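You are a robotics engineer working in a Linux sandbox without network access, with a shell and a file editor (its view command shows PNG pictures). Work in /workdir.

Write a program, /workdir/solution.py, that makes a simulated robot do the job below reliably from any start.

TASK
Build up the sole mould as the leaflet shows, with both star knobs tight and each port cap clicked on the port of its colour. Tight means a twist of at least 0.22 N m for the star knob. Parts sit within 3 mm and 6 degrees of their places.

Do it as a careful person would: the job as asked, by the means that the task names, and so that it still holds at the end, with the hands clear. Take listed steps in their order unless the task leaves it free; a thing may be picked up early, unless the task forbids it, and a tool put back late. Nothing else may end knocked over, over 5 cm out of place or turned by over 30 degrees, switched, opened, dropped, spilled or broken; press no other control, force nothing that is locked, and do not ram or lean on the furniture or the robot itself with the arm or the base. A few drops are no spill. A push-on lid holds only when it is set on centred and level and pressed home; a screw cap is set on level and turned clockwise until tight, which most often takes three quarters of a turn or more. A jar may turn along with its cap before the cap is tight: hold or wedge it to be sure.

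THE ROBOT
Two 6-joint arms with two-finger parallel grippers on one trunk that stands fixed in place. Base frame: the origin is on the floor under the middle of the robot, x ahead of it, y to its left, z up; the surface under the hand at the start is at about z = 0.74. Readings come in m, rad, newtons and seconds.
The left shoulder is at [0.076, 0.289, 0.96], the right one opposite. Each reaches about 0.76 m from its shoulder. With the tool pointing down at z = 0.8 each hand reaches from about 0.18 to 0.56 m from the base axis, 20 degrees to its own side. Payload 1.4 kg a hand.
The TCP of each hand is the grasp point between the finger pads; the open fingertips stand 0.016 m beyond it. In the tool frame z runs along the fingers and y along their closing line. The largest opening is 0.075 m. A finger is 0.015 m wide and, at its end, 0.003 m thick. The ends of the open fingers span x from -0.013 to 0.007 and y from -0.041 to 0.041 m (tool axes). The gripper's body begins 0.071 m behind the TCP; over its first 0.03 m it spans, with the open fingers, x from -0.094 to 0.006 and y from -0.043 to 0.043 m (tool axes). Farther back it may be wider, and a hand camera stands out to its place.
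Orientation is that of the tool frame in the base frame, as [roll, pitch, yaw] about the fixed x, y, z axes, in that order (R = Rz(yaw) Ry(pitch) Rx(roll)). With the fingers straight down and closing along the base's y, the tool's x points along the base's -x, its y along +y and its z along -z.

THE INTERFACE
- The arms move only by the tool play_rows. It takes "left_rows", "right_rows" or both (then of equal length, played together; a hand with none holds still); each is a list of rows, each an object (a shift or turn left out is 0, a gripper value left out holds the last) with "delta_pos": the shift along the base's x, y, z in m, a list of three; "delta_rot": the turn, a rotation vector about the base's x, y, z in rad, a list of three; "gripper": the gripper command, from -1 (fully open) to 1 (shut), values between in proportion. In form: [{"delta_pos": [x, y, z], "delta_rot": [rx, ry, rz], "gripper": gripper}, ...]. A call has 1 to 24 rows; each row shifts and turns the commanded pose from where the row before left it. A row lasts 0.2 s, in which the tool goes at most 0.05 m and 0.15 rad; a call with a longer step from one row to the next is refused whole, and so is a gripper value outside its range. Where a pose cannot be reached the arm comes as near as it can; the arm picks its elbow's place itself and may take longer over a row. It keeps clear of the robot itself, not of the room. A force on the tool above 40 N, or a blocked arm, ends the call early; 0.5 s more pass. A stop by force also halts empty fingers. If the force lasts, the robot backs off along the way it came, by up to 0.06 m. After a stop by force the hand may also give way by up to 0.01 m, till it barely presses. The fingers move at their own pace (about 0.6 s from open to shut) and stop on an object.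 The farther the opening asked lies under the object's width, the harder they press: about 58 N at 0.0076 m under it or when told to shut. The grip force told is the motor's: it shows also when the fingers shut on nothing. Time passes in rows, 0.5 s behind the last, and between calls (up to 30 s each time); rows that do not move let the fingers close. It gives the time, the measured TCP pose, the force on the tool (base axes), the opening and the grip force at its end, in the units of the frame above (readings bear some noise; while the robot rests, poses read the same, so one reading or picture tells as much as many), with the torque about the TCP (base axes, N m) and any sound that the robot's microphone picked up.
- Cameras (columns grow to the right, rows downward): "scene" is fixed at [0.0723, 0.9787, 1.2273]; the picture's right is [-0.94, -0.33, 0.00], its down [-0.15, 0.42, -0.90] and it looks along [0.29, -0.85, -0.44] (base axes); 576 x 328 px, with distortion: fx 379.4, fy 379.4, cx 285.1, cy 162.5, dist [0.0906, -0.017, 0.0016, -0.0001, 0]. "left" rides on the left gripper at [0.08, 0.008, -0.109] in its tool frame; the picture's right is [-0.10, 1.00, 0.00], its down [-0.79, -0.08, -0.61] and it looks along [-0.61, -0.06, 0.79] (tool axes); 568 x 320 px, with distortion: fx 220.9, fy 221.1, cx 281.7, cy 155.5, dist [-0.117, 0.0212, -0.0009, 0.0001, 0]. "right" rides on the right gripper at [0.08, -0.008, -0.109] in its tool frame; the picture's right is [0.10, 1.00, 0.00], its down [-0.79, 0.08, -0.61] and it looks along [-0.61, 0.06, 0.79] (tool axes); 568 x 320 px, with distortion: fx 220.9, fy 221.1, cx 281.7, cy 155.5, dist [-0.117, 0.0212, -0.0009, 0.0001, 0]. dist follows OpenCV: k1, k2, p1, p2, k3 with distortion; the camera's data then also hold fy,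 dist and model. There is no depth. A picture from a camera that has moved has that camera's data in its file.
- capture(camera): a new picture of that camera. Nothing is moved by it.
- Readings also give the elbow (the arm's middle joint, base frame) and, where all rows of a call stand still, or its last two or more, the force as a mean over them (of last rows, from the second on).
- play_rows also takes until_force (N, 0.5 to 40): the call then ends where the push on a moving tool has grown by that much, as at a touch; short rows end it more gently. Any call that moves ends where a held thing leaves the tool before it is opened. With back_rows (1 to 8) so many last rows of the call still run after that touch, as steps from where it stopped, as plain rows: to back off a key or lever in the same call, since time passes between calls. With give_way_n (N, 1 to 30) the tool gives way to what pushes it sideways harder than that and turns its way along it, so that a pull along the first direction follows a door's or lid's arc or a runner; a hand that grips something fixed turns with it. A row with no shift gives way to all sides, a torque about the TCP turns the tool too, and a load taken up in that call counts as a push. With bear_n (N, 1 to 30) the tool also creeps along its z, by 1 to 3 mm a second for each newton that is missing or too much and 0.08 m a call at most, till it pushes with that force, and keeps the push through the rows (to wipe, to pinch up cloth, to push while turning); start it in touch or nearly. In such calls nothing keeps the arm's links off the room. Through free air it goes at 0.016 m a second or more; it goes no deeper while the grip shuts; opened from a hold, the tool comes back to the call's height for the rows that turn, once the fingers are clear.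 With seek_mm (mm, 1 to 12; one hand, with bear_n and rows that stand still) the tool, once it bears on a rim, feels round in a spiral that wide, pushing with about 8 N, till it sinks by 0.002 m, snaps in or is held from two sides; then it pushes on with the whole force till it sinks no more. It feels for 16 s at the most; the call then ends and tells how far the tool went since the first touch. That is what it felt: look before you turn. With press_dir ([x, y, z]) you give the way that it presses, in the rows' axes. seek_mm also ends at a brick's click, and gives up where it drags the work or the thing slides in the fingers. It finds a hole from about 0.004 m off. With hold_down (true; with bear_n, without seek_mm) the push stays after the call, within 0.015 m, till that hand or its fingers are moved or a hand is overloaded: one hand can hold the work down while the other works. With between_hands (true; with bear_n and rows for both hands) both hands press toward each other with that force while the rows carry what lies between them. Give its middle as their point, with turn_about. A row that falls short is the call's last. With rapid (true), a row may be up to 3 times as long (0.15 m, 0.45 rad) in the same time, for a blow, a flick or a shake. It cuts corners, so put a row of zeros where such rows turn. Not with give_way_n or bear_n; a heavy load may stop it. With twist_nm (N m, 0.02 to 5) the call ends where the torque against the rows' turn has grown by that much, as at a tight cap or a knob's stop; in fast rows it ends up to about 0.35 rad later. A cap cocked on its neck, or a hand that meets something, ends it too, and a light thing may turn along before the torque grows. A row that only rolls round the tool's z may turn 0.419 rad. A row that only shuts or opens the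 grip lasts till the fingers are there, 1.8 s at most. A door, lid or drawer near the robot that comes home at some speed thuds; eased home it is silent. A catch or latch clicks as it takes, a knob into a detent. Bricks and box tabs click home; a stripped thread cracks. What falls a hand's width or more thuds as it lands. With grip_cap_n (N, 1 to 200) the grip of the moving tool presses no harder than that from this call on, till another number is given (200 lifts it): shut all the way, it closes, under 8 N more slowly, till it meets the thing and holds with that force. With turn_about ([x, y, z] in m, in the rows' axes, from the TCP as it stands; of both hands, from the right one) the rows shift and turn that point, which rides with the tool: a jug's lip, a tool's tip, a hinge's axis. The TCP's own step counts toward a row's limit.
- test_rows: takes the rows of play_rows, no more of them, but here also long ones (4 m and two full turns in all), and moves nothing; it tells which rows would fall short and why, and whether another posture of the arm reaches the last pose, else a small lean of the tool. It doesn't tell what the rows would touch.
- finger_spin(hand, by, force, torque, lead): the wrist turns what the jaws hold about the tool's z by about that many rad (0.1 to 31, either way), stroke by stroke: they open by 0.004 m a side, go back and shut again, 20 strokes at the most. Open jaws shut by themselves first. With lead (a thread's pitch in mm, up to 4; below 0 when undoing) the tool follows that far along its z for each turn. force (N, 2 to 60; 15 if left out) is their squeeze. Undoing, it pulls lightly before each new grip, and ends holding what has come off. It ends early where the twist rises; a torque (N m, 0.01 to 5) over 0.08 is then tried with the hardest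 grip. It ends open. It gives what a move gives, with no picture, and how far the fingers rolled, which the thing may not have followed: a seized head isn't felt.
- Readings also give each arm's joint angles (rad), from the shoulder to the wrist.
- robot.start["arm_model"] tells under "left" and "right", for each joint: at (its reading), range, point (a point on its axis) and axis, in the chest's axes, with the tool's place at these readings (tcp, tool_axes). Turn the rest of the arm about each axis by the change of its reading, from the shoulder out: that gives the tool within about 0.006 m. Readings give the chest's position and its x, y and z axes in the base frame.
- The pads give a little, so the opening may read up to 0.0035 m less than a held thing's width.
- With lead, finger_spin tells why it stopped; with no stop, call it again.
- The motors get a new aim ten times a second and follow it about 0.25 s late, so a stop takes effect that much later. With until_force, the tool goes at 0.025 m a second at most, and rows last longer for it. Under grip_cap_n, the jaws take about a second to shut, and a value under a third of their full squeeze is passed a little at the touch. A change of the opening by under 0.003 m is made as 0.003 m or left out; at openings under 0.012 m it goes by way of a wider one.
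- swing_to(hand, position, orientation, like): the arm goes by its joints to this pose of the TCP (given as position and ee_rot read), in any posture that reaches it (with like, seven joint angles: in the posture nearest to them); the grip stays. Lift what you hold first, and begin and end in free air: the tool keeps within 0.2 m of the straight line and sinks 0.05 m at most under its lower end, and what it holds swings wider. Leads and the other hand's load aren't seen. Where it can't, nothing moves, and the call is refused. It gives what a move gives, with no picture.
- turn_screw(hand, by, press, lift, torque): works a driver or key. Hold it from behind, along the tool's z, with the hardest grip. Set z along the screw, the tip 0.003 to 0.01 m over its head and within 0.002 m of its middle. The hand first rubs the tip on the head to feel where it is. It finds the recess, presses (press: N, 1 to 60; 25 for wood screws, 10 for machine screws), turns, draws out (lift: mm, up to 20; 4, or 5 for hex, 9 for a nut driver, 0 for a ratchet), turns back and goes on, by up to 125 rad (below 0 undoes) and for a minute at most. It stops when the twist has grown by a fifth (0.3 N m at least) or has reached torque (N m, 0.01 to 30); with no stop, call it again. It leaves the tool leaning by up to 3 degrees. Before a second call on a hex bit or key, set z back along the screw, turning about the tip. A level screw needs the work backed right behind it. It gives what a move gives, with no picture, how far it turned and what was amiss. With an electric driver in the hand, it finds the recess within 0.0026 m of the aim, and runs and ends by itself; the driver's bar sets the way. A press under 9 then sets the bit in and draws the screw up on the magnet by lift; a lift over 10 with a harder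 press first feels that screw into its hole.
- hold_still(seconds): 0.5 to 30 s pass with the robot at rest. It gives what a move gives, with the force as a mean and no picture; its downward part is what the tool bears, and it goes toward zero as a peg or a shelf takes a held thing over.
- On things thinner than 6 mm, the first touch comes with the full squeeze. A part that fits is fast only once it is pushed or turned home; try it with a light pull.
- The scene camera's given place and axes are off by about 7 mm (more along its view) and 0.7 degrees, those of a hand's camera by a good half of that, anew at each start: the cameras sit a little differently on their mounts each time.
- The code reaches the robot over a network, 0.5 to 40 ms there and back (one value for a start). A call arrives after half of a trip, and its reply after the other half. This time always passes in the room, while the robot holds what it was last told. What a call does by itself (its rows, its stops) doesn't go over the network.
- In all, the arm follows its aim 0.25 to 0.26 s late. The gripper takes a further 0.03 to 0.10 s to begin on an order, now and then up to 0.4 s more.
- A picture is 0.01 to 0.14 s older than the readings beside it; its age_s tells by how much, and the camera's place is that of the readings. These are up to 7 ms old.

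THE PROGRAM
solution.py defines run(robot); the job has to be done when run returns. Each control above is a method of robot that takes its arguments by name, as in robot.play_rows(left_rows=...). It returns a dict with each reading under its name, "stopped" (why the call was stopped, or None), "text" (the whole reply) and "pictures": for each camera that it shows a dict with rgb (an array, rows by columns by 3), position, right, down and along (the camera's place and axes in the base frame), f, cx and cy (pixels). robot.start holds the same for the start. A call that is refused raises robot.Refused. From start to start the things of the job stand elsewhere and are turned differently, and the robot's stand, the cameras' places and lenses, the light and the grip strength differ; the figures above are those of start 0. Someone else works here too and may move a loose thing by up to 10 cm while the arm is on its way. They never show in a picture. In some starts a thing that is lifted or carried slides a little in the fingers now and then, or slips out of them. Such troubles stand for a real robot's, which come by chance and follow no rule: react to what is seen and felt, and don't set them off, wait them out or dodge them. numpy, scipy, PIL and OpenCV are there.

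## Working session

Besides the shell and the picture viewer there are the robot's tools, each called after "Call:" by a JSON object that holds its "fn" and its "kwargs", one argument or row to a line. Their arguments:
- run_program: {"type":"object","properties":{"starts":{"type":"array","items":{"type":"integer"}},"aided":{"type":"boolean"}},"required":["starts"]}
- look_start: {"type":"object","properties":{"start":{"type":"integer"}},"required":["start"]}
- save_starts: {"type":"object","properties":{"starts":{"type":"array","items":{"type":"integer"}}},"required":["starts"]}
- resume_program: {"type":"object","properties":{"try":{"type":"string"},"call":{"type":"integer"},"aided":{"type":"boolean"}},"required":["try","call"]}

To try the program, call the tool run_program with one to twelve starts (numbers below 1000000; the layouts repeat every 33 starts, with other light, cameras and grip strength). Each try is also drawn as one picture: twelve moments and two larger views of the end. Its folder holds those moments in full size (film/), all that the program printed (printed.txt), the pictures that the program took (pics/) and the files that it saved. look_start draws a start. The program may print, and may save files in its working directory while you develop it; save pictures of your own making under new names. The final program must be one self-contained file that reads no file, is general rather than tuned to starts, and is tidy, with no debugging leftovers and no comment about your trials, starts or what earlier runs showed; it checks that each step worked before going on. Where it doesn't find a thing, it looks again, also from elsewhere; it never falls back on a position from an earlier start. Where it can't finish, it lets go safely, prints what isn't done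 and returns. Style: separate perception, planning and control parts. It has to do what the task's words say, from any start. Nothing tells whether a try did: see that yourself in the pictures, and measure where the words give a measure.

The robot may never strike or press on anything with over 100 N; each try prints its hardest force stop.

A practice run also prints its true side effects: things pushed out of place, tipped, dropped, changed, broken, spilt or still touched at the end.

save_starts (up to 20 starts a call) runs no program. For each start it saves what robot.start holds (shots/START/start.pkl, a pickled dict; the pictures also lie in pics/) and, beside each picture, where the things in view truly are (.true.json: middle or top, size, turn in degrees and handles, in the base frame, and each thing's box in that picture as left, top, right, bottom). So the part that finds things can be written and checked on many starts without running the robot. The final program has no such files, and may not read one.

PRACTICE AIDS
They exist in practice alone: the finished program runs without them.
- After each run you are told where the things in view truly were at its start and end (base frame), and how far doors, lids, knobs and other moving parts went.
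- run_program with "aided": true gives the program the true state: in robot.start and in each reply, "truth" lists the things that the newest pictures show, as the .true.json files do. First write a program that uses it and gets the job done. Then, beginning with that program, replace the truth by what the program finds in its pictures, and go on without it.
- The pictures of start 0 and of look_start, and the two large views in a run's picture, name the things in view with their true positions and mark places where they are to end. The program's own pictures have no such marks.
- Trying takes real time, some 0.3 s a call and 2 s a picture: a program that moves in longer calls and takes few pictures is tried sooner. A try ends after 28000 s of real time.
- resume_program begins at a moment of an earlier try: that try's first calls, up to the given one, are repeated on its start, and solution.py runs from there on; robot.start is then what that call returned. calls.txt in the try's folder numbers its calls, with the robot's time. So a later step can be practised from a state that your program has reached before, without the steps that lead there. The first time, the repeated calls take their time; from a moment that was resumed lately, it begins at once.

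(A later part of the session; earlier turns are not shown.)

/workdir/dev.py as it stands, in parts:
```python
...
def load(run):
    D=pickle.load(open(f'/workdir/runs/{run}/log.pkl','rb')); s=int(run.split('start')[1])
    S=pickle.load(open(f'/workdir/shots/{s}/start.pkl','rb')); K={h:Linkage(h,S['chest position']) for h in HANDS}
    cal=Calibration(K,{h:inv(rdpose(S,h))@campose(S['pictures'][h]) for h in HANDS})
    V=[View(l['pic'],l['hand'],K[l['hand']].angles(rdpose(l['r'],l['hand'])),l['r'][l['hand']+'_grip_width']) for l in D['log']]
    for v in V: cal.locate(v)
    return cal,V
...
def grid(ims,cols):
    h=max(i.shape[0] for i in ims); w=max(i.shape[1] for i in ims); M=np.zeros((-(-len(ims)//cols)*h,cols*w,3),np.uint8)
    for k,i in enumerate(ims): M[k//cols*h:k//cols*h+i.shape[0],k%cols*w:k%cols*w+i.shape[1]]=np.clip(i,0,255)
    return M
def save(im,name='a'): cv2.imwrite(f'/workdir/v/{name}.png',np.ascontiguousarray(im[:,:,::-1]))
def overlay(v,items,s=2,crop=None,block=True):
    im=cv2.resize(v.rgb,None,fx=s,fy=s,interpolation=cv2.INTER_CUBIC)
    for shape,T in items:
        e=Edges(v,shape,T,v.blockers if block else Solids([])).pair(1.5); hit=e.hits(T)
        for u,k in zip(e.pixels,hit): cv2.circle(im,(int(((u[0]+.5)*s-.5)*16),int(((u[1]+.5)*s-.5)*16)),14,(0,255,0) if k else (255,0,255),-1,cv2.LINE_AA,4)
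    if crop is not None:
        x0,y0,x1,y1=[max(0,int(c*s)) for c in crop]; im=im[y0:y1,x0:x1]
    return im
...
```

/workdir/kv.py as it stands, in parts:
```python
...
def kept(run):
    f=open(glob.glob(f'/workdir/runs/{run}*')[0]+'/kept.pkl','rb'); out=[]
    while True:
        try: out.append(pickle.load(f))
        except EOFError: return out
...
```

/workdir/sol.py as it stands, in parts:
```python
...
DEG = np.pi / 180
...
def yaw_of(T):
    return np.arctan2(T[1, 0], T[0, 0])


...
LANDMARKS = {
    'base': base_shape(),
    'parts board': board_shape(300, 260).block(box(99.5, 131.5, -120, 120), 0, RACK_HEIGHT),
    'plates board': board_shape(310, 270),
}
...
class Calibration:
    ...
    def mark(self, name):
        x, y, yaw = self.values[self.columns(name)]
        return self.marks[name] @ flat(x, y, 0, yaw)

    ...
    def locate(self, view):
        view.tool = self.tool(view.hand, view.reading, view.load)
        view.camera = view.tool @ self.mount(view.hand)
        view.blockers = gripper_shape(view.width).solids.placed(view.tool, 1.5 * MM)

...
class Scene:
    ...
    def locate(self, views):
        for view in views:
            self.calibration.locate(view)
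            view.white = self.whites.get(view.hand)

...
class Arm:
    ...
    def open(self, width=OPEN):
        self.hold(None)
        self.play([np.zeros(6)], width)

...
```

```bash
cd /workdir; cat src/c_mould.py; cat lg.sh nm.sh
```

```text
BASE_HEIGHT, BOARD_HEIGHT = 22, 8
SOLE = np.array([(26.9, 28.8), (15.2, 27.4), (3.5, 25.7), (-8.2, 23.9), (-20, 22.9), (-31.8, 22.7), (-43.6, 22.3),
                 (-55.4, 21.1), (-66.3, 16.8), (-73.6, 7.8), (-74.8, -3.9), (-69.5, -14.2), (-59.4, -20.2),
                 (-47.8, -22.2), (-36, -22.9), (-24.2, -23.7), (-12.4, -24.7), (-.7, -26), (11.1, -27.6),
                 (22.8, -28.6), (34.6, -28.2), (46.3, -26.1), (57.3, -21.8), (66.7, -14.8), (73.3, -5),
                 (75.5, 6.5), (71.3, 17.3), (61.8, 24.1), (50.5, 27.4), (38.7, 28.8)])
PIN_HOLES = [(x, y) for x in (-80, 80) for y in (-42, 42)]
STUDS = [(-113, 0), (113, 0)]
PORTS = {'red': (-118, -56), 'blue': (118, -56)}
DOWELS = [(-62, 0), (-40, 0), (-18, 0), (12, 0), (34, 3), (60, 3)]
RACK_PINS, RACK_SPRUE, RACK_HEIGHT = [(115, y) for y in (100, 58, 16, -26)], (115, -85), 14


def smooth(outline, n):
    spline = CubicSpline(np.arange(len(outline) + 1), np.vstack([outline, outline[:1]]), bc_type='periodic')
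    return spline(np.arange(n) * len(outline) / n)


def base_shape():
    """The mould base; its origin is the middle of its top, x runs from heel to toe."""
    shape = Shape().prism(box(-135, 135, -75, 75), -20, 0, 6, crease=False).rim(smooth(SOLE, 90), .3, 99)
    for x, y in PIN_HOLES:
        shape.hole(x, y, 5.33, 0)
    for x, y in PORTS.values():
        shape.rim(circle(x, y, 13.72), .45, 99).block(circle(x, y, 4.8, 8), 0, 14)
    for x, y in STUDS:
        shape.block(circle(x, y, 4.3, 8), 0, 48)
    for x, y in DOWELS:
        shape.block(circle(x, y, 3.3, 6), 0, 9)
    return shape


def board_shape(depth, width):
    return Shape().prism(box(-depth / 2, depth / 2, -width / 2, width / 2), -BOARD_HEIGHT, 0, 8, crease=False)


def sole_outline(grown):
    points = smooth(SOLE, 400)
    return points + grown * unit(np.roll(points, -1, 0) - np.roll(points, 1, 0))[:, ::-1] * (1, -1)


def sole_side(side):
    """One long side of the inserts' outline, from heel to toe."""
    points = sole_outline(-.2)
    points = np.roll(points, -points[:, 0].argmin(), 0)
    tip = points[:, 0].argmax()
    return points[:tip + 1] if side < 0 else np.vstack([points[tip:], points[:1]])[::-1]


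def resampled(line, step):
    lengths = np.r_[0, np.cumsum(norm(np.diff(line, axis=0)))]
    at = np.linspace(0, lengths[-1], max(2, round(lengths[-1] / step) + 1))
    return np.c_[np.interp(at, lengths, line[:, 0]), np.interp(at, lengths, line[:, 1])]


def insert_shape(x0, x1, holes):
    """The piece of the sole between two cuts, centred between them."""
    sides = [sole_side(side) for side in (-1, 1)]
    sides = [np.c_[x, np.interp(x, *s.T)] for s in sides for x in [np.linspace(max(x0, s[0, 0]), min(x1, s[-1, 0]), 300)]]
    middle = np.array([(x0 + x1) / 2, 0])
    fine, coarse = (np.vstack([resampled(sides[0], step), resampled(sides[1], step)[::-1]]) - middle for step in (3, 14))
    fine = fine[norm(fine - np.roll(fine, 1, 0)) > .1]
    shape = Shape().rim(fine, 12, 3).rim(fine, 0, 3, -1).block(coarse, 0, 12)
    for x, y, radius in holes:
        shape.hole(x - middle[0], y, radius, 12).hole(x - middle[0], y, radius, 0, -1)
    return shape


def ring_shape(side):
    """The side ring on the base's -y or +y side; its origin lies midway between its holes."""
    points = sole_outline(1.1)
    points = np.roll(points, -np.argmax(points[:, 1] * side < 0), 0)
    curve = resampled(points[points[:, 1] * side > .25], 4)[::-1]
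    outline = np.vstack([curve, np.array([(94.9, .25), (94.9, 54.87), (-94.9, 54.87), (-94.9, .25)]) * side]) - (0, 42 * side)
    shape = Shape().rim(outline, 24, 4).rim(outline, 0, 8, -1)
    steps = np.vstack([(-95 * side, .25 * side), resampled(curve, 16), (95 * side, .25 * side)]) - (0, 42 * side)
    for a, b in zip(steps, steps[1:]):
        shape.block([a, b, (b[0], 13 * side), (a[0], 13 * side)], 0, 24)
    for x in (-80, 80):
        shape.hole(x, 0, 5.5, 24)
    return shape


def plate_shape():
    """The core plate; its origin is the middle of the face that rests on the rings."""
    half = np.array([(95, -55), (95, -15), (127, -15), (127, 15), (95, 15), (95, 55)])
    shape = Shape().rim(np.vstack([half, -half]), 8, 6).rim(np.vstack([half, -half]), 0, 12, -1)
    shape.block(box(-95, 95, -55, 55), 0, 8).block(box(-127, 127, -15, 15), 0, 8).block(SOLE[::3] * .9, -8, 0)
    for x, y, radius in [(*p, 5.5) for p in PIN_HOLES] + [(*p, 4.6) for p in STUDS] + [(50, 0, 6.3)]:
        shape.hole(x, y, radius, 8)
    shape.prism(box(-39.5, 21, -7.7, 7.7), 21.2, 35, 3, crease=False)
    return shape.block(box(-39, -29, -5, 5), 8, 21).block(box(9, 19, -5, 5), 8, 21)


def knob_shape():
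    shape, arc = Shape().cylinder(9, 0, 11, (.5, .5)), np.linspace(-75, 75, 6) * DEG
    centres = circle(0, 0, 10, 5)
    outline = np.array([c + 8.15 * np.array([np.cos(k * 72 * DEG + a), np.sin(k * 72 * DEG + a)])
                        for k, c in enumerate(centres) for a in arc])
    shape.rim(outline, 24.4, 99, 1, False).rim(outline, 11.6, 99, -1, False)
    for centre in centres:
        shape.barrels.append(np.r_[centre, 8, 11.6, 24.4] * MM)
        shape.block(circle(*centre, 8, 8), 11, 25)
    return shape.block(centres, 11, 25).hole(0, 0, 4, 0, -1)


def leaflet_shape():
    """The leaflet on its stand, as steps; its origin is the middle of its lower edge."""
    shape = Shape()
    for k in range(15):
        shape.block(box(10 * k - 4, 170, -216, 216), 0, 20 * k + 22)
    return shape


class Kind:
    """What the parts of one kind have in common.

    symmetry: how many turns about its z axis look alike (0: round). rests: the pitches, in degrees,
    at which it can lie on a level surface. grips: across which faces it is held, as middle, axis of the
    closing line, and width. leeway: how far it may lean when it is let go and still right itself.
    props: how high above the surface it may lie. ends: the heights of the end with a spot in its middle and of
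    the plain end, and a radius outside that spot. painted: which of its solids have the paint.
    """

    def __init__(self, shape, paint, symmetry, rests, grips, mass=0., leeway=0, props=(0,), ends=None, slotted=False,
                 painted=slice(None), bore=0):
        self.shape, self.paint, self.symmetry, self.mass = shape, paint, symmetry, mass
        self.leeway, self.props, self.ends, self.slotted = leeway * DEG, np.array(props) * MM, ends, slotted
        self.rests, self.bore = np.array(rests) * DEG, bore * MM
        lines = {'x': turn(2, np.pi / 2), 'y': np.eye(4), 'z': turn(0, np.pi / 2)}
        self.grips = [(shift(*np.array(middle) * MM) @ lines[axis], width * MM) for middle, axis, width in grips]
        self.corners = np.vstack(shape.corners)
        self.middle = (self.corners.min(0) + self.corners.max(0)) / 2
        self.radius = norm(self.corners - self.middle).max()
        self.body = np.vstack([.7 * corners + .3 * corners.mean(0) for corners in shape.corners[painted]])

    def accepts(self, find, margin=0.):
        return find.paint > .4 and find.share > (.78 if self.paint == 'metal' else .48) + margin

    def resting(self, x, y, level, yaw, pitch):
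        """Its pose when it lies with its middle over a point."""
        R = turn(2, yaw) @ turn(1, -pitch)
        middle = apply(R, self.middle)
        return shift(x - middle[0], y - middle[1], level - apply(R, self.corners)[:, 2].min()) @ R

    def yaws(self, pitch, step):
        """The turns about the vertical that look different at that pitch."""
        repeats = self.symmetry if abs(np.sin(pitch)) < .1 else 1
        return np.arange(0, 2 * np.pi / repeats - 1e-6, step) if repeats else [0.]


def round_grips(width, heights, length=None):
    """Grips across a round part at some heights, and from end to end."""
    return [((0, 0, z), 'y', width) for z in heights] + ([((0, 0, length / 2), 'z', length)] if length else [])


def cap_kind(colour):
    shape = Shape().cylinder(8.85, 0, 23.2, upper=(.6, .6)).hole(0, 0, 4.85, 0, -1)
    return Kind(shape, colour, 0, (0, 90, 180), round_grips(17.7, (13, 17), 23.2), leeway=18, ends=(0, 23.2, 6.8))


KINDS = {
    'heel': Kind(insert_shape(-76.5, -28.5, [(-62, 0, 3.4), (-40, 0, 3.4)]), 'metal', 1, (0,),
                 [((9, 0, 7), 'y', 44.5), ((.7, -1, 7), 'x', 46.5)], slotted=True),
    'waist': Kind(insert_shape(-27.5, 21.5, [(-18, 0, 3.4), (-3, 0, 7.35), (12, 0, 3.4)]), 'metal', 1, (0,),
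                  [((0, -.3, 7), 'y', 52), ((0, 0, 7), 'x', 49)], slotted=True, bore=24),
    'toe': Kind(insert_shape(22.5, 76.5, [(34, 3, 3.4), (60, 3, 3.4)]), 'metal', 1, (0,),
                [((-13, .4, 7), 'y', 57), ((-.6, 4, 7), 'x', 52.8)], slotted=True),
    'vent': Kind(Shape().cylinder(6.95, 0, 13.2, (1, 1), (.5, .5)).rim(circle(0, 0, 3.6, 10), 13.2, 99), 'brass', 0, (0, 90, 180),
                 round_grips(13.8, (4, 7, 10), 13.2), leeway=22, ends=(13.2, 0, 5.2)),
    'pin': Kind(Shape().cylinder(5, 0, 58, (1.3, 2), (1.5, 3)), 'steel', 0, (0, 90), round_grips(10, (34, 44), 58)),
    'outer ring': Kind(ring_shape(-1), 'metal', 1, (0,), [((0, 1.7, 19), 'y', 29.5)], mass=.45),
    'inner ring': Kind(ring_shape(1), 'metal', 1, (0,), [((0, -2, 19), 'y', 30)], mass=.45),
    'plate': Kind(plate_shape(), 'metal', 1, (0,), [((0, 0, 28), 'y', 15.6), ((-9.2, 0, 28), 'x', 60.5)],
                  mass=.6, painted=slice(2), props=(5, 0)),
    'sprue': Kind(Shape().cylinder(5.9, 0, 8, (1.8, 1.8)).cylinder(12, 8, 22).hole(0, 0, 7, 22), 'brass', 0, (0, 50, 90, 180),
                  round_grips(24, (12, 15)) + [((4, 0, 11), 'z', 22)], leeway=8, bore=16),
    'collar': Kind(Shape().cylinder(11.9, 0, 8).hole(0, 0, 4.65, 8).hole(0, 0, 4.65, 0, -1), 'slate', 0, (0, 90),
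                   round_grips(24, (5, 6)) + [((8, 0, 4), 'z', 8)], leeway=30, bore=14),
    'knob': Kind(knob_shape(), 'black', 5, (0, 58, 90, 180), [((.95, 0, 18), 'x', 34.1), ((2, 0, 18), 'y', 35), ((3, 0, 12.5), 'z', 25)],
                 leeway=12, painted=slice(1, None)),
    'red cap': cap_kind('red'),
    'blue cap': cap_kind('blue'),
}
LEAFLET = leaflet_shape()
LANDMARKS = {
    'base': base_shape(),
    'parts board': board_shape(300, 260).block(box(99.5, 131.5, -120, 120), 0, RACK_HEIGHT),
    'plates board': board_shape(310, 270),
}

# The leaflet's steps: the kind of part and its seat on the base, then heights above that seat: where the part
# first touches, below which it is past all rims, and where it is let go.
class Step(namedtuple('Step', 'kind seat entry engaged release')):
    @property
    def fastened(self):
        return self.kind == 'knob' or self.kind.endswith('cap')

    @property
    def hover(self):
        return self.entry + 22 * MM

    @property
    def play(self):
        return 3.5 * MM if self.kind.endswith('cap') else 2.5 * MM if self.fastened else 2.2 * MM


STEPS = [Step(kind, shift(*np.array(seat) * MM), *np.array(heights) * MM) for kind, seat, heights in [
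    ('heel', (-52.5, 0, 0), (9, 4, 0)),
    ('waist', (-3, 0, 0), (12, 4.5, 0)),
    ('toe', (49.5, 0, 0), (12, 4.5, 0)),
    ('vent', (-3, 0, 0), (12, 8, 6.5)),
    *[('pin', (*hole, -16), (16, 9, 0)) for hole in PIN_HOLES],
    ('outer ring', (0, -42, 0), (42, 33, 0)),
    ('inner ring', (0, 42, 0), (42, 33, 0)),
    ('plate', (0, 0, 24), (24, 20, 0)),
    ('sprue', (50, 0, 24), (8, 4, 0)),
    *[('collar', (*stud, 32), (16, 10, 0)) for stud in STUDS],
    *[('knob', (*stud, 40), (8, 5, 0)) for stud in STUDS],
    *[(colour + ' cap', (*port, 0), (14, 10, 0)) for colour, port in PORTS.items()]]]
#!/bin/bash
# lg.sh run step [lines] : log of one step
awk -v s="$2" '/ STEP /{on=($3==s)} on' /workdir/runs/$1/log.txt | grep -v "snap$" | sed 's/  */ /g' | cut -c1-${4:-130} | head -${3:-70}
#!/bin/bash
# nm.sh prefix : near misses per run
for r in /workdir/runs/$1*; do echo -n "$(basename $r): "; awk '/ STEP /{s=$3} /fitted False/{f[s]++} /worked down/{w[s]++} /^\[[0-9]*\] (the|a|no|out|missing) /{m=$0; sub(/^\[[0-9]*\] /,"",m); gsub(/the /,"",m); printf "%s:%s; ", s, substr(m,1,28)} /stuck over/{printf "%s:stuck; ",s} /gone/{printf "%s:gone %s; ",s,$3} / tight True/{printf "%s:tight; ",s} /END/{e=$0} END{for(k in f) if(f[k]>1) printf "f%s=%d ",k,f[k]; for(k in w) if(w[k]>1) printf "w%s=%d ",k,w[k]; sub(/.*END/,"",e); print "|" e}' $r/log.txt | cut -c1-420; done
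```

```bash
cd /workdir; sed -n 296,385p src/e_scene.py; cat src/g_control.py
```

```text
            calibration.locate(view)
            doubt = calibration.doubt_of(view, 'base')
            T = search_pose([view], shape, self.base, doubt) if np.trace(doubt[:3, :3]) > (2 * MM) ** 2 else self.base
            fit = fit_pose([view], shape, T, 4 * doubt + spread(1, .3), reaches=(5, 3, 2, 1.5))
            if fit.hits > max(30, .6 * fit.edges):
                calibration.add(view, 'base', fit)
                calibration.solve(1)
        calibration.solve(3)

    def find_boards(self, views):
        top = TopView(views, self.REGION, TABLE + BOARD_HEIGHT * MM, 4 * MM)
        channels = top.mean(lambda c: likeness(c, 'wood')[..., None] * (c[..., :1] > (0, .75)), 2)
        for name, has_rack in (('parts board', True), ('plates board', False)):
            x, y, _ = LANDMARKS[name].corners[0].max(0)
            points = grid_points(-x - .014, x + .014, -y - .014, y + .014, top.step)
            inside = (abs(points[:, :2]) < (x, y)).all(1)
            weights = np.c_[np.where(inside, 1, -2), 4 * has_rack * inside * (abs(points[:, 0] - RACK_SPRUE[0] * MM) < .015)]
            score, yaw = top.match(channels, lambda a: (apply(turn(2, a), points), weights),
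                                   np.arange(-90, 270 if has_rack else 90, 2) * DEG)
            T = top.peaks(score, yaw, 1, .1)[0][1]
            doubt = doubt_about(T, (0, 0, 0), (8, 8, .01), (.01, .01, 2))
            T = search_pose(views, LANDMARKS[name], T, doubt, blurs=(3, 2))
            T = fit_pose(views, LANDMARKS[name], T, doubt, reaches=(5, 4, 3, 2)).pose
            self.calibration.marks[name] = flat(*T[:2, 3], top.corner[2], yaw_of(T))
            channels[(abs(apply(inv(T), top.points)[..., :2]) < (x + .02, y + .02)).all(-1)] = 0

    def find_leaflet(self, views):
        top = TopView(views, (.4, .85, *self.REGION[2:]), TABLE, 4 * MM)
        points = grid_points(-.03, .03, -.24, .24, top.step)
        weights = np.where((points[:, :1] > 0) & (abs(points[:, 1:2]) < .21), 1., -1.)
        score, yaw = top.match(top.mean(lambda c: likeness(c, 'paper')), lambda a: (apply(turn(2, a), points), weights),
                               np.arange(-40, 41) * DEG)
        score, T = top.peaks(score, yaw, 1, .1)[0]
        self.leaflet = T if score > .15 * (weights > 0).sum() else None

    def follow(self, view, held=Solids([])):
        """Keeps the calibration up to date with a new picture. Gives the base's pose as that picture shows it."""
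        self.locate([view])
        calibration, seen = self.calibration, None
        calibration.carry_on(.004)
        hiding = sum((p.kind.shape.solids.placed(self.pose_of(p), 1.5 * MM) for p in self.parts
                      if not p.hand and self.pose_of(p) is not None), held)
        for name, shape in LANDMARKS.items():
            T, doubt = calibration.mark(name), calibration.doubt_of(view, name)
            fit = fit_pose([view], shape, T, 4 * doubt, hiding, (5, 3, 2, 1.5))
            if fit.hits > max(20, .45 * fit.edges):
                calibration.add(view, name, fit)
                seen = inv(view.camera) @ fit.pose if name == 'base' else seen
        calibration.solve()
        self.locate([view])
        return None if seen is None else view.camera @ seen

    # ---- the loose parts -----------------------------------------------------------------

    def best_views(self, views, kind, point, surroundings, count=5):
        """A few near views that show a place, from as different sides as there are."""
        probes = point + np.vstack([np.eye(3), -np.eye(3)[:2]]) * .7 * kind.radius * (1, 1, .3)
        worth = {v: v.shows(probes, v.blockers + surroundings).mean() ** 2 / norm(v.camera[:3, 3] - point) ** 2 for v in views}
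        chosen = []
        while len(chosen) < count and worth and max(worth.values()) > 0:
            chosen.append(max(worth, key=worth.get))
            del worth[chosen[-1]]
            for view in worth:
                worth[view] *= min(1, .5 + norm(unit(view.camera[:3, 3] - point) - unit(chosen[-1].camera[:3, 3] - point)))
        return chosen

    @staticmethod
    def judge(views, kind, fit, surroundings):
        """Rates a fit by its edges, by the colour within them and by how that colour ends at them."""
        points, inner, steps = apply(fit.pose, kind.body), [[0]], [[0]]
        for view in views:
            def like(pixels):
                return likeness(view.colours(pixels), kind.paint)

            edges = Edges(view, kind.shape, fit.pose, view.blockers + surroundings)
            inner.append(like(view.project(points[view.shows(points, view.blockers + surroundings)])))
            steps.append(abs(like(edges.pixels + 2 * edges.normals) - like(edges.pixels - 2 * edges.normals)))
        paint, contrast = np.concatenate(inner).mean(), np.concatenate(steps).mean()
        ends = sum(end_evidence(view, kind, fit.pose, view.blockers + surroundings) for view in views) if kind.ends else 0
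        hits = fit.hits
        if kind.paint == 'steel' and abs(fit.pose[2, 2]) < .5:
            rods = [rod for view in views for rod in rod_evidence(view, fit.pose, view.blockers + surroundings)]
            hits = .35 * hits + .75 * fit.edges * np.mean(rods or [0])
        return Find((hits - .4 * fit.edges + 10 * ends) * paint, fit.pose, hits / max(fit.edges, 6 + 8 * len(views)), paint, contrast, ends)

    def settle_fit(self, views, kind, T, surroundings, ground):
        """Fits a part that rests near pose T. On uneven ground it may lean."""
        corners = apply(T, kind.corners)
        level = np.ptp(ground.widened(4 * MM).at(corners)) < MM and abs(corners[:, 2].min() - ground.at(corners[0])) < 2 * MM
        finds = [fit_pose(views, kind.shape, T, doubt_about(T, kind.middle, (3, 3, .4), (.4, .4, 8)), surroundings)]


# ======================================================================================
# Control
# ======================================================================================

class Blocked(Trouble):
    """A move through free air was stopped."""


def read_pose(reply, hand):
    return pose(Rotation.from_euler('xyz', reply[hand + '_ee_rot']).as_matrix(), reply[hand + '_position'])


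def picture_pose(picture):
    left, _, right = np.linalg.svd(np.array([picture['right'], picture['down'], picture['along']], float).T)
    return pose(left @ right, picture['position'])


class Arm:
    """Moves one arm in the calibrated frame.

    In free air, rows are worked out from the readings, which takes up the sag. In touch with the work
    the joints serve as springs: the arm keeps count of its aim, and the aim's lead over the readings
    both sets and tells the forces.
    """
    STIFFNESS = np.array([80., 80., 80., 10., 10., 10.])     # N m per rad
    STIR = 3.       # N

    def __init__(self, robot, hand, calibration):
        self.robot, self.hand, self.calibration = robot, hand, calibration
        self.linkage, self.reply = calibration.linkages[hand], robot.start
        self.load, self.held_width, self.aim, self.snapped = 0., None, None, False

    def note(self, *words):
        self.robot.note(*words)

    @property
    def posture(self):
        return self.linkage.angles(read_pose(self.reply, self.hand))

    @property
    def tool(self):
        return self.calibration.tool(self.hand, self.posture, self.load)

    @property
    def width(self):
        return self.reply[self.hand + '_grip_width']

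    @property
    def holds(self):
        return self.held_width is not None

    def posture_for(self, T):
        q = self.calibration.angles(self.hand, T, self.load)
        if not np.isfinite(q).all():
            raise Trouble(f'out of reach for the {self.hand} arm')
        return q

    def play(self, steps, opening=None, **options):
        """Plays steps (shift, rotation vector) as rows. Tells why it stopped early, if it did."""
        rows = [{'delta_pos': (step[:3] / count).tolist(), 'delta_rot': (step[3:] / count).tolist()} for step in steps
                for count in [1 + int(max(norm(step[:3]) / .049, norm(step[3:]) / .148))] for _ in range(count)]
        if opening is not None:
            rows[0]['gripper'] = float(1 - 2 * min(opening, OPEN) / OPEN)
        for first in range(0, len(rows), 24):
            try:
                self.reply = self.robot.play_rows(**{self.hand + '_rows': rows[first:first + 24]}, **options)
            except self.robot.Refused as refusal:
                raise Trouble(f'a move was refused: {refusal}') from refusal
            self.snapped |= any(sound in self.reply['text'].partition('heard:')[2] for sound in ('snap', 'click'))
            if self.reply['stopped']:
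                self.aim = None
            self.check_hold()
            if self.reply['stopped']:
                return self.reply['stopped']
        return None

    def check_hold(self):
        if self.holds and (self.width < 2 * MM or 'left the tool' in (self.reply['stopped'] or '')):
            self.hold(None)
            raise Trouble('the part has slipped out')
        if self.holds and self.width < self.held_width - 5 * MM:
            self.hold(self.load)
            raise Trouble('the part has turned in the fingers')

    # ---- in free air -----------------------------------------------------------------------

    def follow(self, postures, pace=1., opening=None):
        """Goes along straight lines in joint space through some postures."""
        postures, self.aim = [self.posture, *postures], None
        fine = np.vstack([np.linspace(a, b, 2 + int(norm(b - a) / .05))[:-1] for a, b in zip(postures, postures[1:])] + [postures[-1]])
        moves = np.array(self.steps_between(fine))
        times = np.r_[0, np.cumsum(np.maximum(norm(moves[:, :3]) / .046, norm(moves[:, 3:]) / .14) / pace + 1e-9)]
        at = np.linspace(0, times[-1], 2 + int(times[-1]))
        stopped = self.play(self.steps_between(np.array([np.interp(at, times, column) for column in fine.T]).T), opening)
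        if stopped:
            raise Blocked(f'the {self.hand} arm was stopped: {stopped}')

    def steps_between(self, postures):
        poses = [self.linkage.frames(q)[-1] for q in postures]
        return [difference(b, a) for a, b in zip(poses, poses[1:])]

    def lift(self, height):
        self.follow([self.linkage.raised(self.posture, height)], .3)

    def line(self, T, stride=15 * MM):
        """Goes straight to a pose."""
        self.aim = None
        self.bear(T, stride=stride)
        self.aim = None

    def settle(self, T, tolerance=.5 * MM, tries=3):
        """Corrects the tool's place until it is near a pose; its height matters less. Gives the miss that is left."""
        misses = [np.inf, np.inf]
        for _ in range(tries + 1):
            miss = difference(T, self.tool)
            misses.append(norm(miss[:3] * (1, 1, .3)))
            stuck = misses[-1] > max(4 * MM, .8 * misses[-3])
            if misses[-1] < tolerance and norm(miss[3:]) < tolerance / .07 or stuck or len(misses) > tries + 2:
                break
            self.line(displaced(self.tool, .75 * miss))
        return misses[-1]

    # ---- in touch ----------------------------------------------------------------------------

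    def wound(self, T, force, at=None):
        """The aim that holds the tool at a pose while it exerts a force at a point."""
        q = self.posture_for(T)
        twists = self.linkage.twists(self.calibration.true_frames(self.hand, q, 0))
        return q + np.r_[force, np.cross(T[:3, 3] if at is None else at, force)] @ twists / self.STIFFNESS

    def bear(self, T, push=0., at=None, stride=3 * MM):
        """Moves the aim to a pose, and beyond it for a push; the push counts from when the arm was last free."""
        start, self.aim = self.posture if self.aim is None else self.aim, self.wound(T, (0, 0, -push), at)
        step, = self.steps_between([start, self.aim])
        count = 1 + int(max(norm(step[:3]) / stride, norm(step[3:]) / min(.08, 10 * stride)))
        return self.play([step / count] * count)

    def lower(self, T, at, force, floor=-np.inf):
        """Lowers the tool towards a pose, or to a floor above it. Gives the height that is left, measured at a point.

        While it sticks it pushes harder, up to the force that a function allows at that height.
        """
        point, push = apply(inv(T), at), 0
        height = apply(self.tool, point)[2] - at[2]
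        while height > floor + MM:
            stopped = self.bear(shift(z=max(height - 7 * MM, floor - MM, -3 * MM)) @ T, push, at)
            before, height = height, apply(self.tool, point)[2] - at[2]
            self.note(f'    lower {push:.0f} N', show(difference(self.tool @ shift(*point), T @ shift(*point))), stopped or self.exerts(at)[2].round(1))
            if stopped or before - height < MM and push >= force(height):
                break
            push += (2 + push / 4) * (before - height < MM)
        return height

    def stir(self, T, at, bias):
        """Lowers the tool to a pose while it pushes this way and that, so that no rim holds the work up.

        The pushes act at a point and lean towards a bias, which is the last of them. Where it sticks, it bears down harder.
        """
        point, ways = apply(inv(T), at), np.c_[circle(0, 0, self.STIR, 8)[[0, 4, 2, 6, 1, 5, 3, 7]], np.zeros(8)]
        height, stalls = apply(self.tool, point)[2] - at[2], 0
        while height > MM and stalls < 4:
            drops, push = np.maximum(height - np.linspace(2, 10, len(ways)) * MM, -3 * MM), (0, 0, -2 * stalls)
            self.wind([self.wound(shift(z=z) @ T, bias + way + push, at + (0, 0, height)) for z, way in zip(drops, ways)])
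            before, height = height, apply(self.tool, point)[2] - at[2]
            stalls += before - height < 2.5 * MM
            self.note('    stir', show(difference(self.tool @ shift(*point), T @ shift(*point))), self.aim is not None and self.exerts(at)[:3].round(1))
        self.wind([self.wound(shift(z=height + z) @ T, force, at) for z, force in ((0, 1.5 * bias), (-2 * MM, bias), (-2 * MM, 0 * bias))])

    def wind(self, aims):
        """Moves the aim through some postures, and dwells at each."""
        aims = [self.posture if self.aim is None else self.aim, *aims]
        self.aim = aims[-1]
        fine = [q for a, b in zip(aims, aims[1:]) for q in [*np.linspace(a, b, 3 + int(norm(b - a) / .2))[1:], b]]
        return self.play(self.steps_between([aims[0], *fine]))

    def sweep(self, poses, push=0., **options):
        """Moves the aim through some poses, one for each row."""
        aims = [self.posture if self.aim is None else self.aim] + [self.wound(T, (0, 0, -push)) for T in poses]
        self.aim = aims[-1]
        return self.play(self.steps_between(aims), **options)

    def twist(self, poses, torque):
        """Turns clockwise through some poses until the torque has grown by so much. Gives the angle, and whether it has."""
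        before = yaw_of(self.tool)
        stopped = self.sweep(poses, 1., twist_nm=torque)
        return (before - yaw_of(self.tool) + .5) % (2 * np.pi) - .5, 'torque' in (stopped or '')

    def is_held_down(self):
        """Whether the tool stays where it is under a light pull."""
        self.bear(self.tool)
        T = self.tool
        self.bear(shift(z=6 * MM) @ T, -2.)
        risen = self.tool[2, 3] - T[2, 3]
        self.note('    pull', risen * 1e3, self.exerts(T[:3, 3])[2], self.reply[self.hand + '_wrist_force'])
        self.bear(T)
        return risen < 3.5 * MM

    def exerts(self, at):
        """The force that the tool exerts, and its moment about a point."""
        twists = self.linkage.twists(self.calibration.true_frames(self.hand, self.posture, 0))
        return np.linalg.solve((adjoint(shift(*-at)) @ twists).T, self.STIFFNESS * (self.aim - self.posture))

    # ---- fingers and camera --------------------------------------------------------------------

    def hold(self, mass):
        """Takes note of a part of that mass between the fingers, or of none."""
        self.held_width, self.load, self.aim = None if mass is None else self.width, mass or 0., None

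    def open(self, width=OPEN):
        self.hold(None)
        self.play([np.zeros(6)], width)

    def close(self, force=60):
        self.play([np.zeros(6)], 0., grip_cap_n=force)
        return self.width

    def come_to_rest(self):
        """Waits until the readings stand still; the arm may still be moving when a call returns."""
        for k in range(8):
            before = self.tool
            self.play([np.zeros(6)])
            if norm(difference(self.tool, before) * (1, 1, 1, .15, .15, .15)) < .5 * MM:
                break
        if k > 1:
            self.note('      waited', k)

    def look(self):
        self.come_to_rest()
        picture = self.robot.capture(camera=self.hand)['pictures'][self.hand]
        return View(picture, self.hand, self.posture, self.width, self.load)
```

```bash
cd /workdir; ./lg.sh 032_start22 8 60 170; echo ------; ./lg.sh 032_start17 4 70 170; cat y6.py kv.py
```

```text
[494] STEP 8 outer ring t 604.2
[502] inspect outer ring ['0.88', '0.87'] paint 0.97 ends 0.0 lean 0 [1.3 0.1 0.4]
[502] outer ring left tight False cost 3.6 tilt 0 touch [0. 0. 3.]
[506] before 0.96 paint 0.97 [-0.1 0.9 -0.1 0.1 -0. 0.1]
[509] at grasp [ 0.2 -0.3 -0.6 -0. 0.1 -0.4]
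[510] width 0.0288 0.029500000000000002
[513] in hand 1 0.98 p0.80 e0.0 [-0.5 -0.4 -0.3 0.1 -0.4 -0.6] base None
[513] true-est (tool axes) [-0.3 -0.7 -0.2] tilt 0 est 0.2
[519] in hand 1 0.84 p0.95 e0.0 [-0.1 -0. 0.1 -0. -0. -0.1] base [-0.1 -0.1 0.1]
[519] true-est (tool axes) [ 0.4 -0.1 -0.1] tilt 2 est 2.3
[521] lower 0 N [-0.4 -0.4 7.3 -0. 0.2 -0. ] -8.4
[532] inspect outer ring ['0.27', '0.35'] paint 0.84 ends 0.0 lean 0 [ 1.9 -1.3 -0.1]
[540] inspect outer ring [] None
[560] inspect outer ring ['0.20'] paint 0.87 ends 0.0 lean 1 [-2.1 0.3 -1.6]
[567] inspect outer ring ['0.42'] paint 0.95 ends 0.0 lean 0 [-2.3 -1.6 -0. ]
[574] inspect outer ring ['0.36'] paint 0.95 ends 0.0 lean 0 [1.5 9.8 0.2]
[594] inspect outer ring ['0.39'] paint 0.80 ends 0.0 lean 0 [ 7.2 1.8 -0.3]
[600] inspect outer ring ['0.27'] paint 0.85 ends 0.0 lean 13 [ 0.9 -0.5 4. ]
[608] inspect outer ring ['0.29'] paint 0.86 ends 0.0 lean 0 [-3. 9.4 -0.8]
[712] inspect outer ring ['0.40'] paint 0.86 ends 0.0 lean 0 [ 7.1 1.7 -0.5]
[718] inspect outer ring ['0.30'] paint 0.87 ends 0.0 lean 1 [-3.3 9.9 -0.4]
[725] inspect outer ring [] None
[733] inspect outer ring ['0.34'] paint 0.72 ends 0.0 lean 9 [ 1.3 1.3 22. ]
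[740] inspect outer ring [] None
[843] inspect outer ring ['0.30'] paint 0.87 ends 0.0 lean 0 [-1.2 0.6 -0.9]
[849] inspect outer ring ['0.39'] paint 0.88 ends 0.0 lean 0 [-0.3 9.7 -0.1]
[856] inspect outer ring [] None
[864] inspect outer ring [] None
[870] inspect outer ring [] None
[870] Traceback (most recent call last):
 File "/workdir/devrun.py", line 66, in full
 try: stage()
 ~~~~~^^
 File "/workdir/sol.py", line 2575, in build
 self.install(*done[-1])
 ~~~~~~~~~~~~^^^^^^^^^^^
 File "/workdir/devrun.py", line 47, in install
 Job.install(s,part,step); s.truly(step.kind)
 ~~~~~~~~~~~^^^^^^^^^^^^^
 File "/workdir/sol.py", line 2509, in install
 self.locate(part, step)
 ~~~~~~~~~~~^^^^^^^^^^^^
 File "/workdir/sol.py", line 2249, in locate
 raise Lost(f'the {part.name} is not to be seen')
sol.Lost: the outer ring is not to be seen

[872] END ['outer ring', 'inner ring', 'plate', 'sprue', 'collar', 'collar', 'knob', 'knob', 'red cap', 'blue cap'] real 1074 cpu 118 MB 214
------
[354] STEP 4 pin t 403.4
[364] inspect pin ['0.60', '0.86'] paint 0.98 ends 0.0 lean 0 [ 1.6 1.2 -0.5]
[364] pin left tight False cost 7.6 tilt 52 touch [0. 0. 3.]
[369] before 0.74 paint 0.95 [ 0. 0.4 -0.1 -0. -0. 0. ]
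[374] at grasp [-0.8 -0.7 -0.6 0.1 -0. -0. ]
[375] width 0.0087 0.01
[382] in hand 2 SLID 0.89 p0.55 e0.0 [ 1.1 0.1 0.8 0.6 -2.3 -0.7] base None
[382] true-est (tool axes) [-0.9 -1.2 -2.4] tilt 1 est 1.9
[386] in hand 1 0.75 p0.57 e0.0 [ 0. 0.1 -0. -0. 0. 0. ] base [ 0.1 0.5 -0.2]
[386] true-est (tool axes) [ 0.2 0.1 -1.5] tilt 3 est 0.3
[394] in hand 2 SLID 0.50 p0.69 e0.0 [ 4.9 -0. 3.7 -0. -1.7 0. ] base [-0.1 0.1 -0.1]
[394] true-est (tool axes) [-4.5 0. -6.1] tilt 3 est 1.7
[398] over seat [ 0.7 -0.6 2.1 0. -0. 0. ]
[399] lower 0 N [ 0.5 -0.2 12.3 0.1 -0.2 0.2] -0.2
[400] lower 0 N [-0. 0.1 8.9 0.1 -0.2 0.2] -1.3
[401] lower 0 N [-0.1 1. 8.4 -0. -0.1 0.3] -2.6
[402] lower 2 N [-0.2 1.2 8.2 -0. -0.3 0.4] -4.6
[403] lower 4 N [-0.4 0.2 7.4 -0.1 0. 0.2] -7.0
[403] fitted True 7.4
[412] on seat 2 0.20 paint 0.61 ends 0.0 height 0.1
[420] on seat 4 0.24 paint 0.69 ends 0.0 height -0.1
[425] on seat 2 0.30 paint 0.76 ends 0.0 height 0.0
[433] on seat 4 0.21 paint 0.88 ends 0.0 height -0.5
[440] inspect pin ['0.32', '0.23'] paint 0.81 ends 0.0 lean 90 [ -0.5 -12.3 -24.1]
[462] inspect pin ['0.85', '0.82'] paint 0.99 ends 0.0 lean 90 [ 1.1 1.7 -0.4]
[462] no way to take the pin to its seat
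[469] inspect pin ['0.80', '0.81'] paint 0.99 ends 0.0 lean 91 [ 0.2 0.4 -0.3]
[469] no way to take the pin to its seat
[477] inspect pin ['0.83', '0.86'] paint 0.99 ends 0.0 lean 91 [ 0.1 -0.2 -0.3]
[477] no way to take the pin to its seat
[485] inspect pin ['0.82', '0.84'] paint 0.98 ends 0.0 lean 91 [-0. 0. 0.1]
[485] no way to take the pin to its seat
[491] inspect pin ['0.83', '0.84'] paint 0.99 ends 0.0 lean 91 [ 0.1 0.3 -0. ]
[491] no way to take the pin to its seat
[499] inspect pin ['0.86', '0.90'] paint 0.99 ends 0.0 lean 91 [ 0.2 0. -0.3]
[499] no way to take the pin to its seat
[506] inspect pin ['0.85', '0.85'] paint 0.99 ends 0.0 lean 90 [-0.6 -0.8 1.3]
[506] no way to take the pin to its seat
[514] inspect pin ['0.82', '0.82'] paint 0.99 ends 0.0 lean 89 [ 0. -0.2 -0.1]
[514] no way to take the pin to its seat
[521] inspect pin ['0.82', '0.84'] paint 0.99 ends 0.0 lean 89 [ 0. -0.7 -0.3]
[521] no way to take the pin to its seat
[529] inspect pin ['0.82', '0.84'] paint 0.99 ends 0.0 lean 90 [ 0.5 1.1 -0.5]
[529] no way to take the pin to its seat
[537] inspect pin ['0.84', '0.83'] paint 0.99 ends 0.0 lean 90 [-0.5 -0.3 0.7]
[537] no way to take the pin to its seat
[537] Traceback (most recent call last):
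 File "/workdir/devrun.py", line 66, in full
 try: stage()
 ~~~~~^^
 File "/workdir/sol.py", line 2575, in build
 self.install(*done[-1])
 ~~~~~~~~~~~~^^^^^^^^^^^
 File "/workdir/devrun.py", line 47, in install
 Job.install(s,part,step); s.truly(step.kind)
 ~~~~~~~~~~~^^^^^^^^^^^^^
 File "/workdir/sol.py", line 2518, in install
 raise Trouble(f'the {part.name} does not go onto its seat')
sol.Trouble: the pin does not go onto its seat

[539] END ['pin', 'pin', 'pin', 'pin', 'outer ring', 'inner ring', 'plate', 'sprue', 'collar', 'collar', 'knob', 'knob', 'red cap', 'blue cap'] real 965 cpu 194 MB 215
from kv import *
run=sys.argv[1]; sc=scene(run)
for p in sc.parts: p.kind=KINDS[p.name]
for n,tag,name,V,T in kept(run):
    if tag in('near','overview') and n>=int(sys.argv[2]):
        sc2=copy.deepcopy(sc); w=[p for p in sc2.parts if p.name==name and p.missing][0]; sc2.locate(V); t=time.time()
        if T is not None: x,y,_=T[:3,3]; r=.15; reg=(x-r,x+r,y-r,y+r)
        else: reg=Scene.REGION
        sc2.search(V,reg,w); B=inv(sc2.base)
        print(n,tag,w.loose,round(time.time()-t,1),[(apply(B@f.pose,w.kind.middle)*1e3,f'{f.share:.2f} {f.paint:.2f}') for k,f in sc2.debug if k==name and f.share*f.paint>.3],[apply(B,h[0])*1e3 for h in sc2.hints[name]])
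        if n==int(sys.argv[2]):
            tops=sc2.top_views(V,reg,Relief(sc2.fixtures())); top=tops[0]
            im=top.mean(lambda c:c,3)*170; like=top.mean(lambda c:likeness(c,w.kind.paint))*255
            save(cv2.resize(grid([im[::-1],like[::-1].repeat(3,2),(norm(top.field)[::-1,:,None]*255).repeat(3,2)],3),None,fx=3,fy=3))
from dev import *
import sys
def kept(run):
    f=open(glob.glob(f'/workdir/runs/{run}*')[0]+'/kept.pkl','rb'); out=[]
    while True:
        try: out.append(pickle.load(f))
        except EOFError: return out
def scene(run): return pickle.load(open(glob.glob(f'/workdir/runs/{run}*')[0]+'/scene.pkl','rb'))
if __name__=='__main__':
    K=kept(sys.argv[1])
    if len(sys.argv)==2: print([(k[0],k[1],k[2]) for k in K])
    else:
        ims=[]; full='f' in sys.argv; bare='b' in sys.argv
        for n,tag,name,V,T in K:
            if str(n) in sys.argv[2:]:
                kind=KINDS[name]
                for v in V:
                    items=[] if bare else [(kind.shape,T)]
                    if full: ims.append(overlay(v,items,1))
                    else: ims.append(zoom(v,apply(T,kind.middle),max(.022,kind.radius*1.4),300,items))
                    cv2.putText(ims[-1],f'{n} {tag}',(2,28),0,.45,(255,255,0),1)
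        save(grid(ims,2 if full else 4))
```

```bash
cd /workdir; python kv.py 032_start22 519 532 f; sed -n 517,526p runs/032_start22/texts.txt | cut -c1-260
```

```text
666 play_rows [('right_rows', 1)] None F[0.5, -0.2, -0.2] M[0.01, -0.01, 0.03] w0.0748 | 
667 play_rows [('right_rows', 1)] None F[0.4, 0.1, 1.0] M[0.02, -0.01, 0.03] w0.0748 | 
669 play_rows [('right_rows', 3)] None F[-8.4, -1.7, -1.7] M[0.05, -0.04, 0.06] w0.0748 | 
670 play_rows [('right_rows', 1)] None F[-3.1, -0.9, -0.1] M[0.0, 0.01, 0.01] w0.0748 | 
672 play_rows [('right_rows', 4)] None F[-1.8, -2.3, -0.6] M[0.06, -0.03, 0.08] w0.0748 | 
673 play_rows [('right_rows', 1)] None F[-1.5, 0.2, 0.1] M[0.01, 0.04, 0.04] w0.0748 | 
674 play_rows [('right_rows', 1)] None F[-0.3, 0.0, -1.0] M[0.07, 0.01, 0.03] w0.0748 | 
676 play_rows [('right_rows', 3)] None F[8.4, 5.4, 1.4] M[0.01, 0.02, 0.03] w0.0748 | 
677 play_rows [('right_rows', 1)] None F[1.6, 0.5, 0.5] M[-0.01, 0.04, 0.03] w0.0748 | 
678 play_rows [('right_rows', 1)] None F[2.0, 0.8, 0.6] M[-0.03, 0.0, 0.0] w0.0748 | 
```

View /workdir/v/a.png

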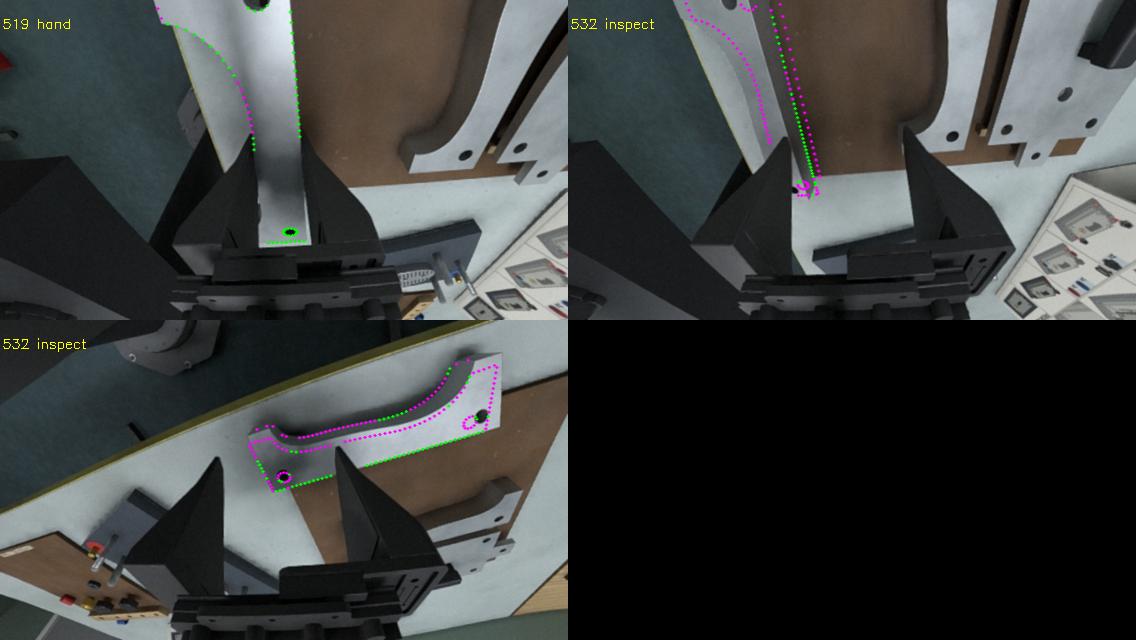

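```bash
cd /workdir; cat dev.py | head -60; cat > z1.py <<'E'
from kv import *
run='032_start22'
d=pickle.load(open(f'runs/{run}/snap494.pkl','rb')); sc=d['scene']
for n in sc.calibration.marks: T=sc.calibration.mark(n); print(n,T[:3,3],yaw_of(T)/DEG)
ims=[]
for n,tag,name,V,T in kept(run):
    if n in(532,) or tag=='survey':
        for v in (V if n==532 else V[-6:-2]):
            sc.locate([v]); ims.append(overlay(v,[(LANDMARKS['plates board'],sc.calibration.mark('plates board'))],1))
save(grid(ims,2))
E
python z1.py; ls runs/032_start22; grep -i "board" -r shots/22/pics/000_scene.true.json | head; python -c "
import json
t=json.load(open('shots/22/pics/000_scene.true.json'))
t=t['things'] if isinstance(t,dict) else t
for x in t:
    if 'board' in x['name'] or 'base' in x['name'] or 'tray' in x['name']: print(x)
"
```

```text
import pickle, json, time, glob
from sol import *
Find.__new__.__defaults__=(0,); Grasp.__new__.__defaults__=(.075,)
np.set_printoptions(precision=1,suppress=True,linewidth=200)
def rdpose(r,h): return pose(Rotation.from_euler('xyz',r[h+'_ee_rot']).as_matrix(),r[h+'_position'])
def campose(p):
    U,_,V=np.linalg.svd(np.array([p['right'],p['down'],p['along']],float).T); return pose(U@V,p['position'])
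def load(run):
    D=pickle.load(open(f'/workdir/runs/{run}/log.pkl','rb')); s=int(run.split('start')[1])
    S=pickle.load(open(f'/workdir/shots/{s}/start.pkl','rb')); K={h:Linkage(h,S['chest position']) for h in HANDS}
    cal=Calibration(K,{h:inv(rdpose(S,h))@campose(S['pictures'][h]) for h in HANDS})
    V=[View(l['pic'],l['hand'],K[l['hand']].angles(rdpose(l['r'],l['hand'])),l['r'][l['hand']+'_grip_width']) for l in D['log']]
    for v in V: cal.locate(v)
    return cal,V
def truth(s):
    out={}
    for f in glob.glob(f'/workdir/shots/{s%33}/pics/*.true.json'):
        for t in json.load(open(f))['things']: out[(t['name'],tuple(t['centre']))]=t
    return list(out.values())
def grid(ims,cols):
    h=max(i.shape[0] for i in ims); w=max(i.shape[1] for i in ims); M=np.zeros((-(-len(ims)//cols)*h,cols*w,3),np.uint8)
    for k,i in enumerate(ims): M[k//cols*h:k//cols*h+i.shape[0],k%cols*w:k%cols*w+i.shape[1]]=np.clip(i,0,255)
    return M
def save(im,name='a'): cv2.imwrite(f'/workdir/v/{name}.png',np.ascontiguousarray(im[:,:,::-1]))
def overlay(v,items,s=2,crop=None,block=True):
    im=cv2.resize(v.rgb,None,fx=s,fy=s,interpolation=cv2.INTER_CUBIC)
    for shape,T in items:
        e=Edges(v,shape,T,v.blockers if block else Solids([])).pair(1.5); hit=e.hits(T)
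        for u,k in zip(e.pixels,hit): cv2.circle(im,(int(((u[0]+.5)*s-.5)*16),int(((u[1]+.5)*s-.5)*16)),14,(0,255,0) if k else (255,0,255),-1,cv2.LINE_AA,4)
    if crop is not None:
        x0,y0,x1,y1=[max(0,int(c*s)) for c in crop]; im=im[y0:y1,x0:x1]
    return im
def around(v,T,shape,m=12):
    u=v.project(apply(T,np.vstack(shape.corners))); return (*(u.min(0)-m),*(u.max(0)+m))
def zoom(v,X,r,n=190,items=(),block=None,gain=1.):
    e=v.camera[:3,3]; z=unit(X-e); x=unit(np.cross(z,(0,0,1.001))); y=np.cross(z,x); a=(np.arange(n)+.5)/n*2*r-r
    P=X+a[None,:,None]*x+a[:,None,None]*y; im=np.clip(v.sample(v.rgb,v.project(P),cv2.INTER_CUBIC)*gain,0,255).astype(np.uint8)
    for shape,T in items:
        ed=Edges(v,shape,T,v.blockers+(block or Solids([]))).pair(1.5); hit=ed.hits(T); Q=apply(T,ed.points)-e; Q=Q/(Q@z)[:,None]*norm(X-e)
        for u,k in zip((np.c_[Q@x,Q@y]+r)/2/r*n-.5,hit): cv2.circle(im,tuple(np.int32(u*16)),16,(0,255,0) if k else (255,0,255),-1,cv2.LINE_AA,4)
    cv2.putText(im,'%d %d'%(np.degrees(np.arccos(-z[2])),norm(X-e)*1e3),(2,12),0,.4,(255,255,0),1); return im
base [0.4 0.1 0.8] 17.23653437636893
parts board [ 0.5 -0.1  0.7] 0.23419359439339615
plates board [0.5 0.5 0.7] -89.9358179417535
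calls.txt
film
film.png
kept.pkl
log.txt
pics
printed.txt
scene.pkl
snap143.pkl
snap189.pkl
snap263.pkl
snap307.pkl
snap355.pkl
snap403.pkl
snap448.pkl
snap494.pkl
snap96.pkl
solution.py
texts.txt
{'name': 'mould base', 'centre': [0.43, 0.14, 0.775], 'size': [0.27, 0.15, 0.07], 'yaw': 17.0, 'tilt': 0, 'foot_top_z': [0.74, 0.81], 'box': [218, 157, 337, 210]}
```

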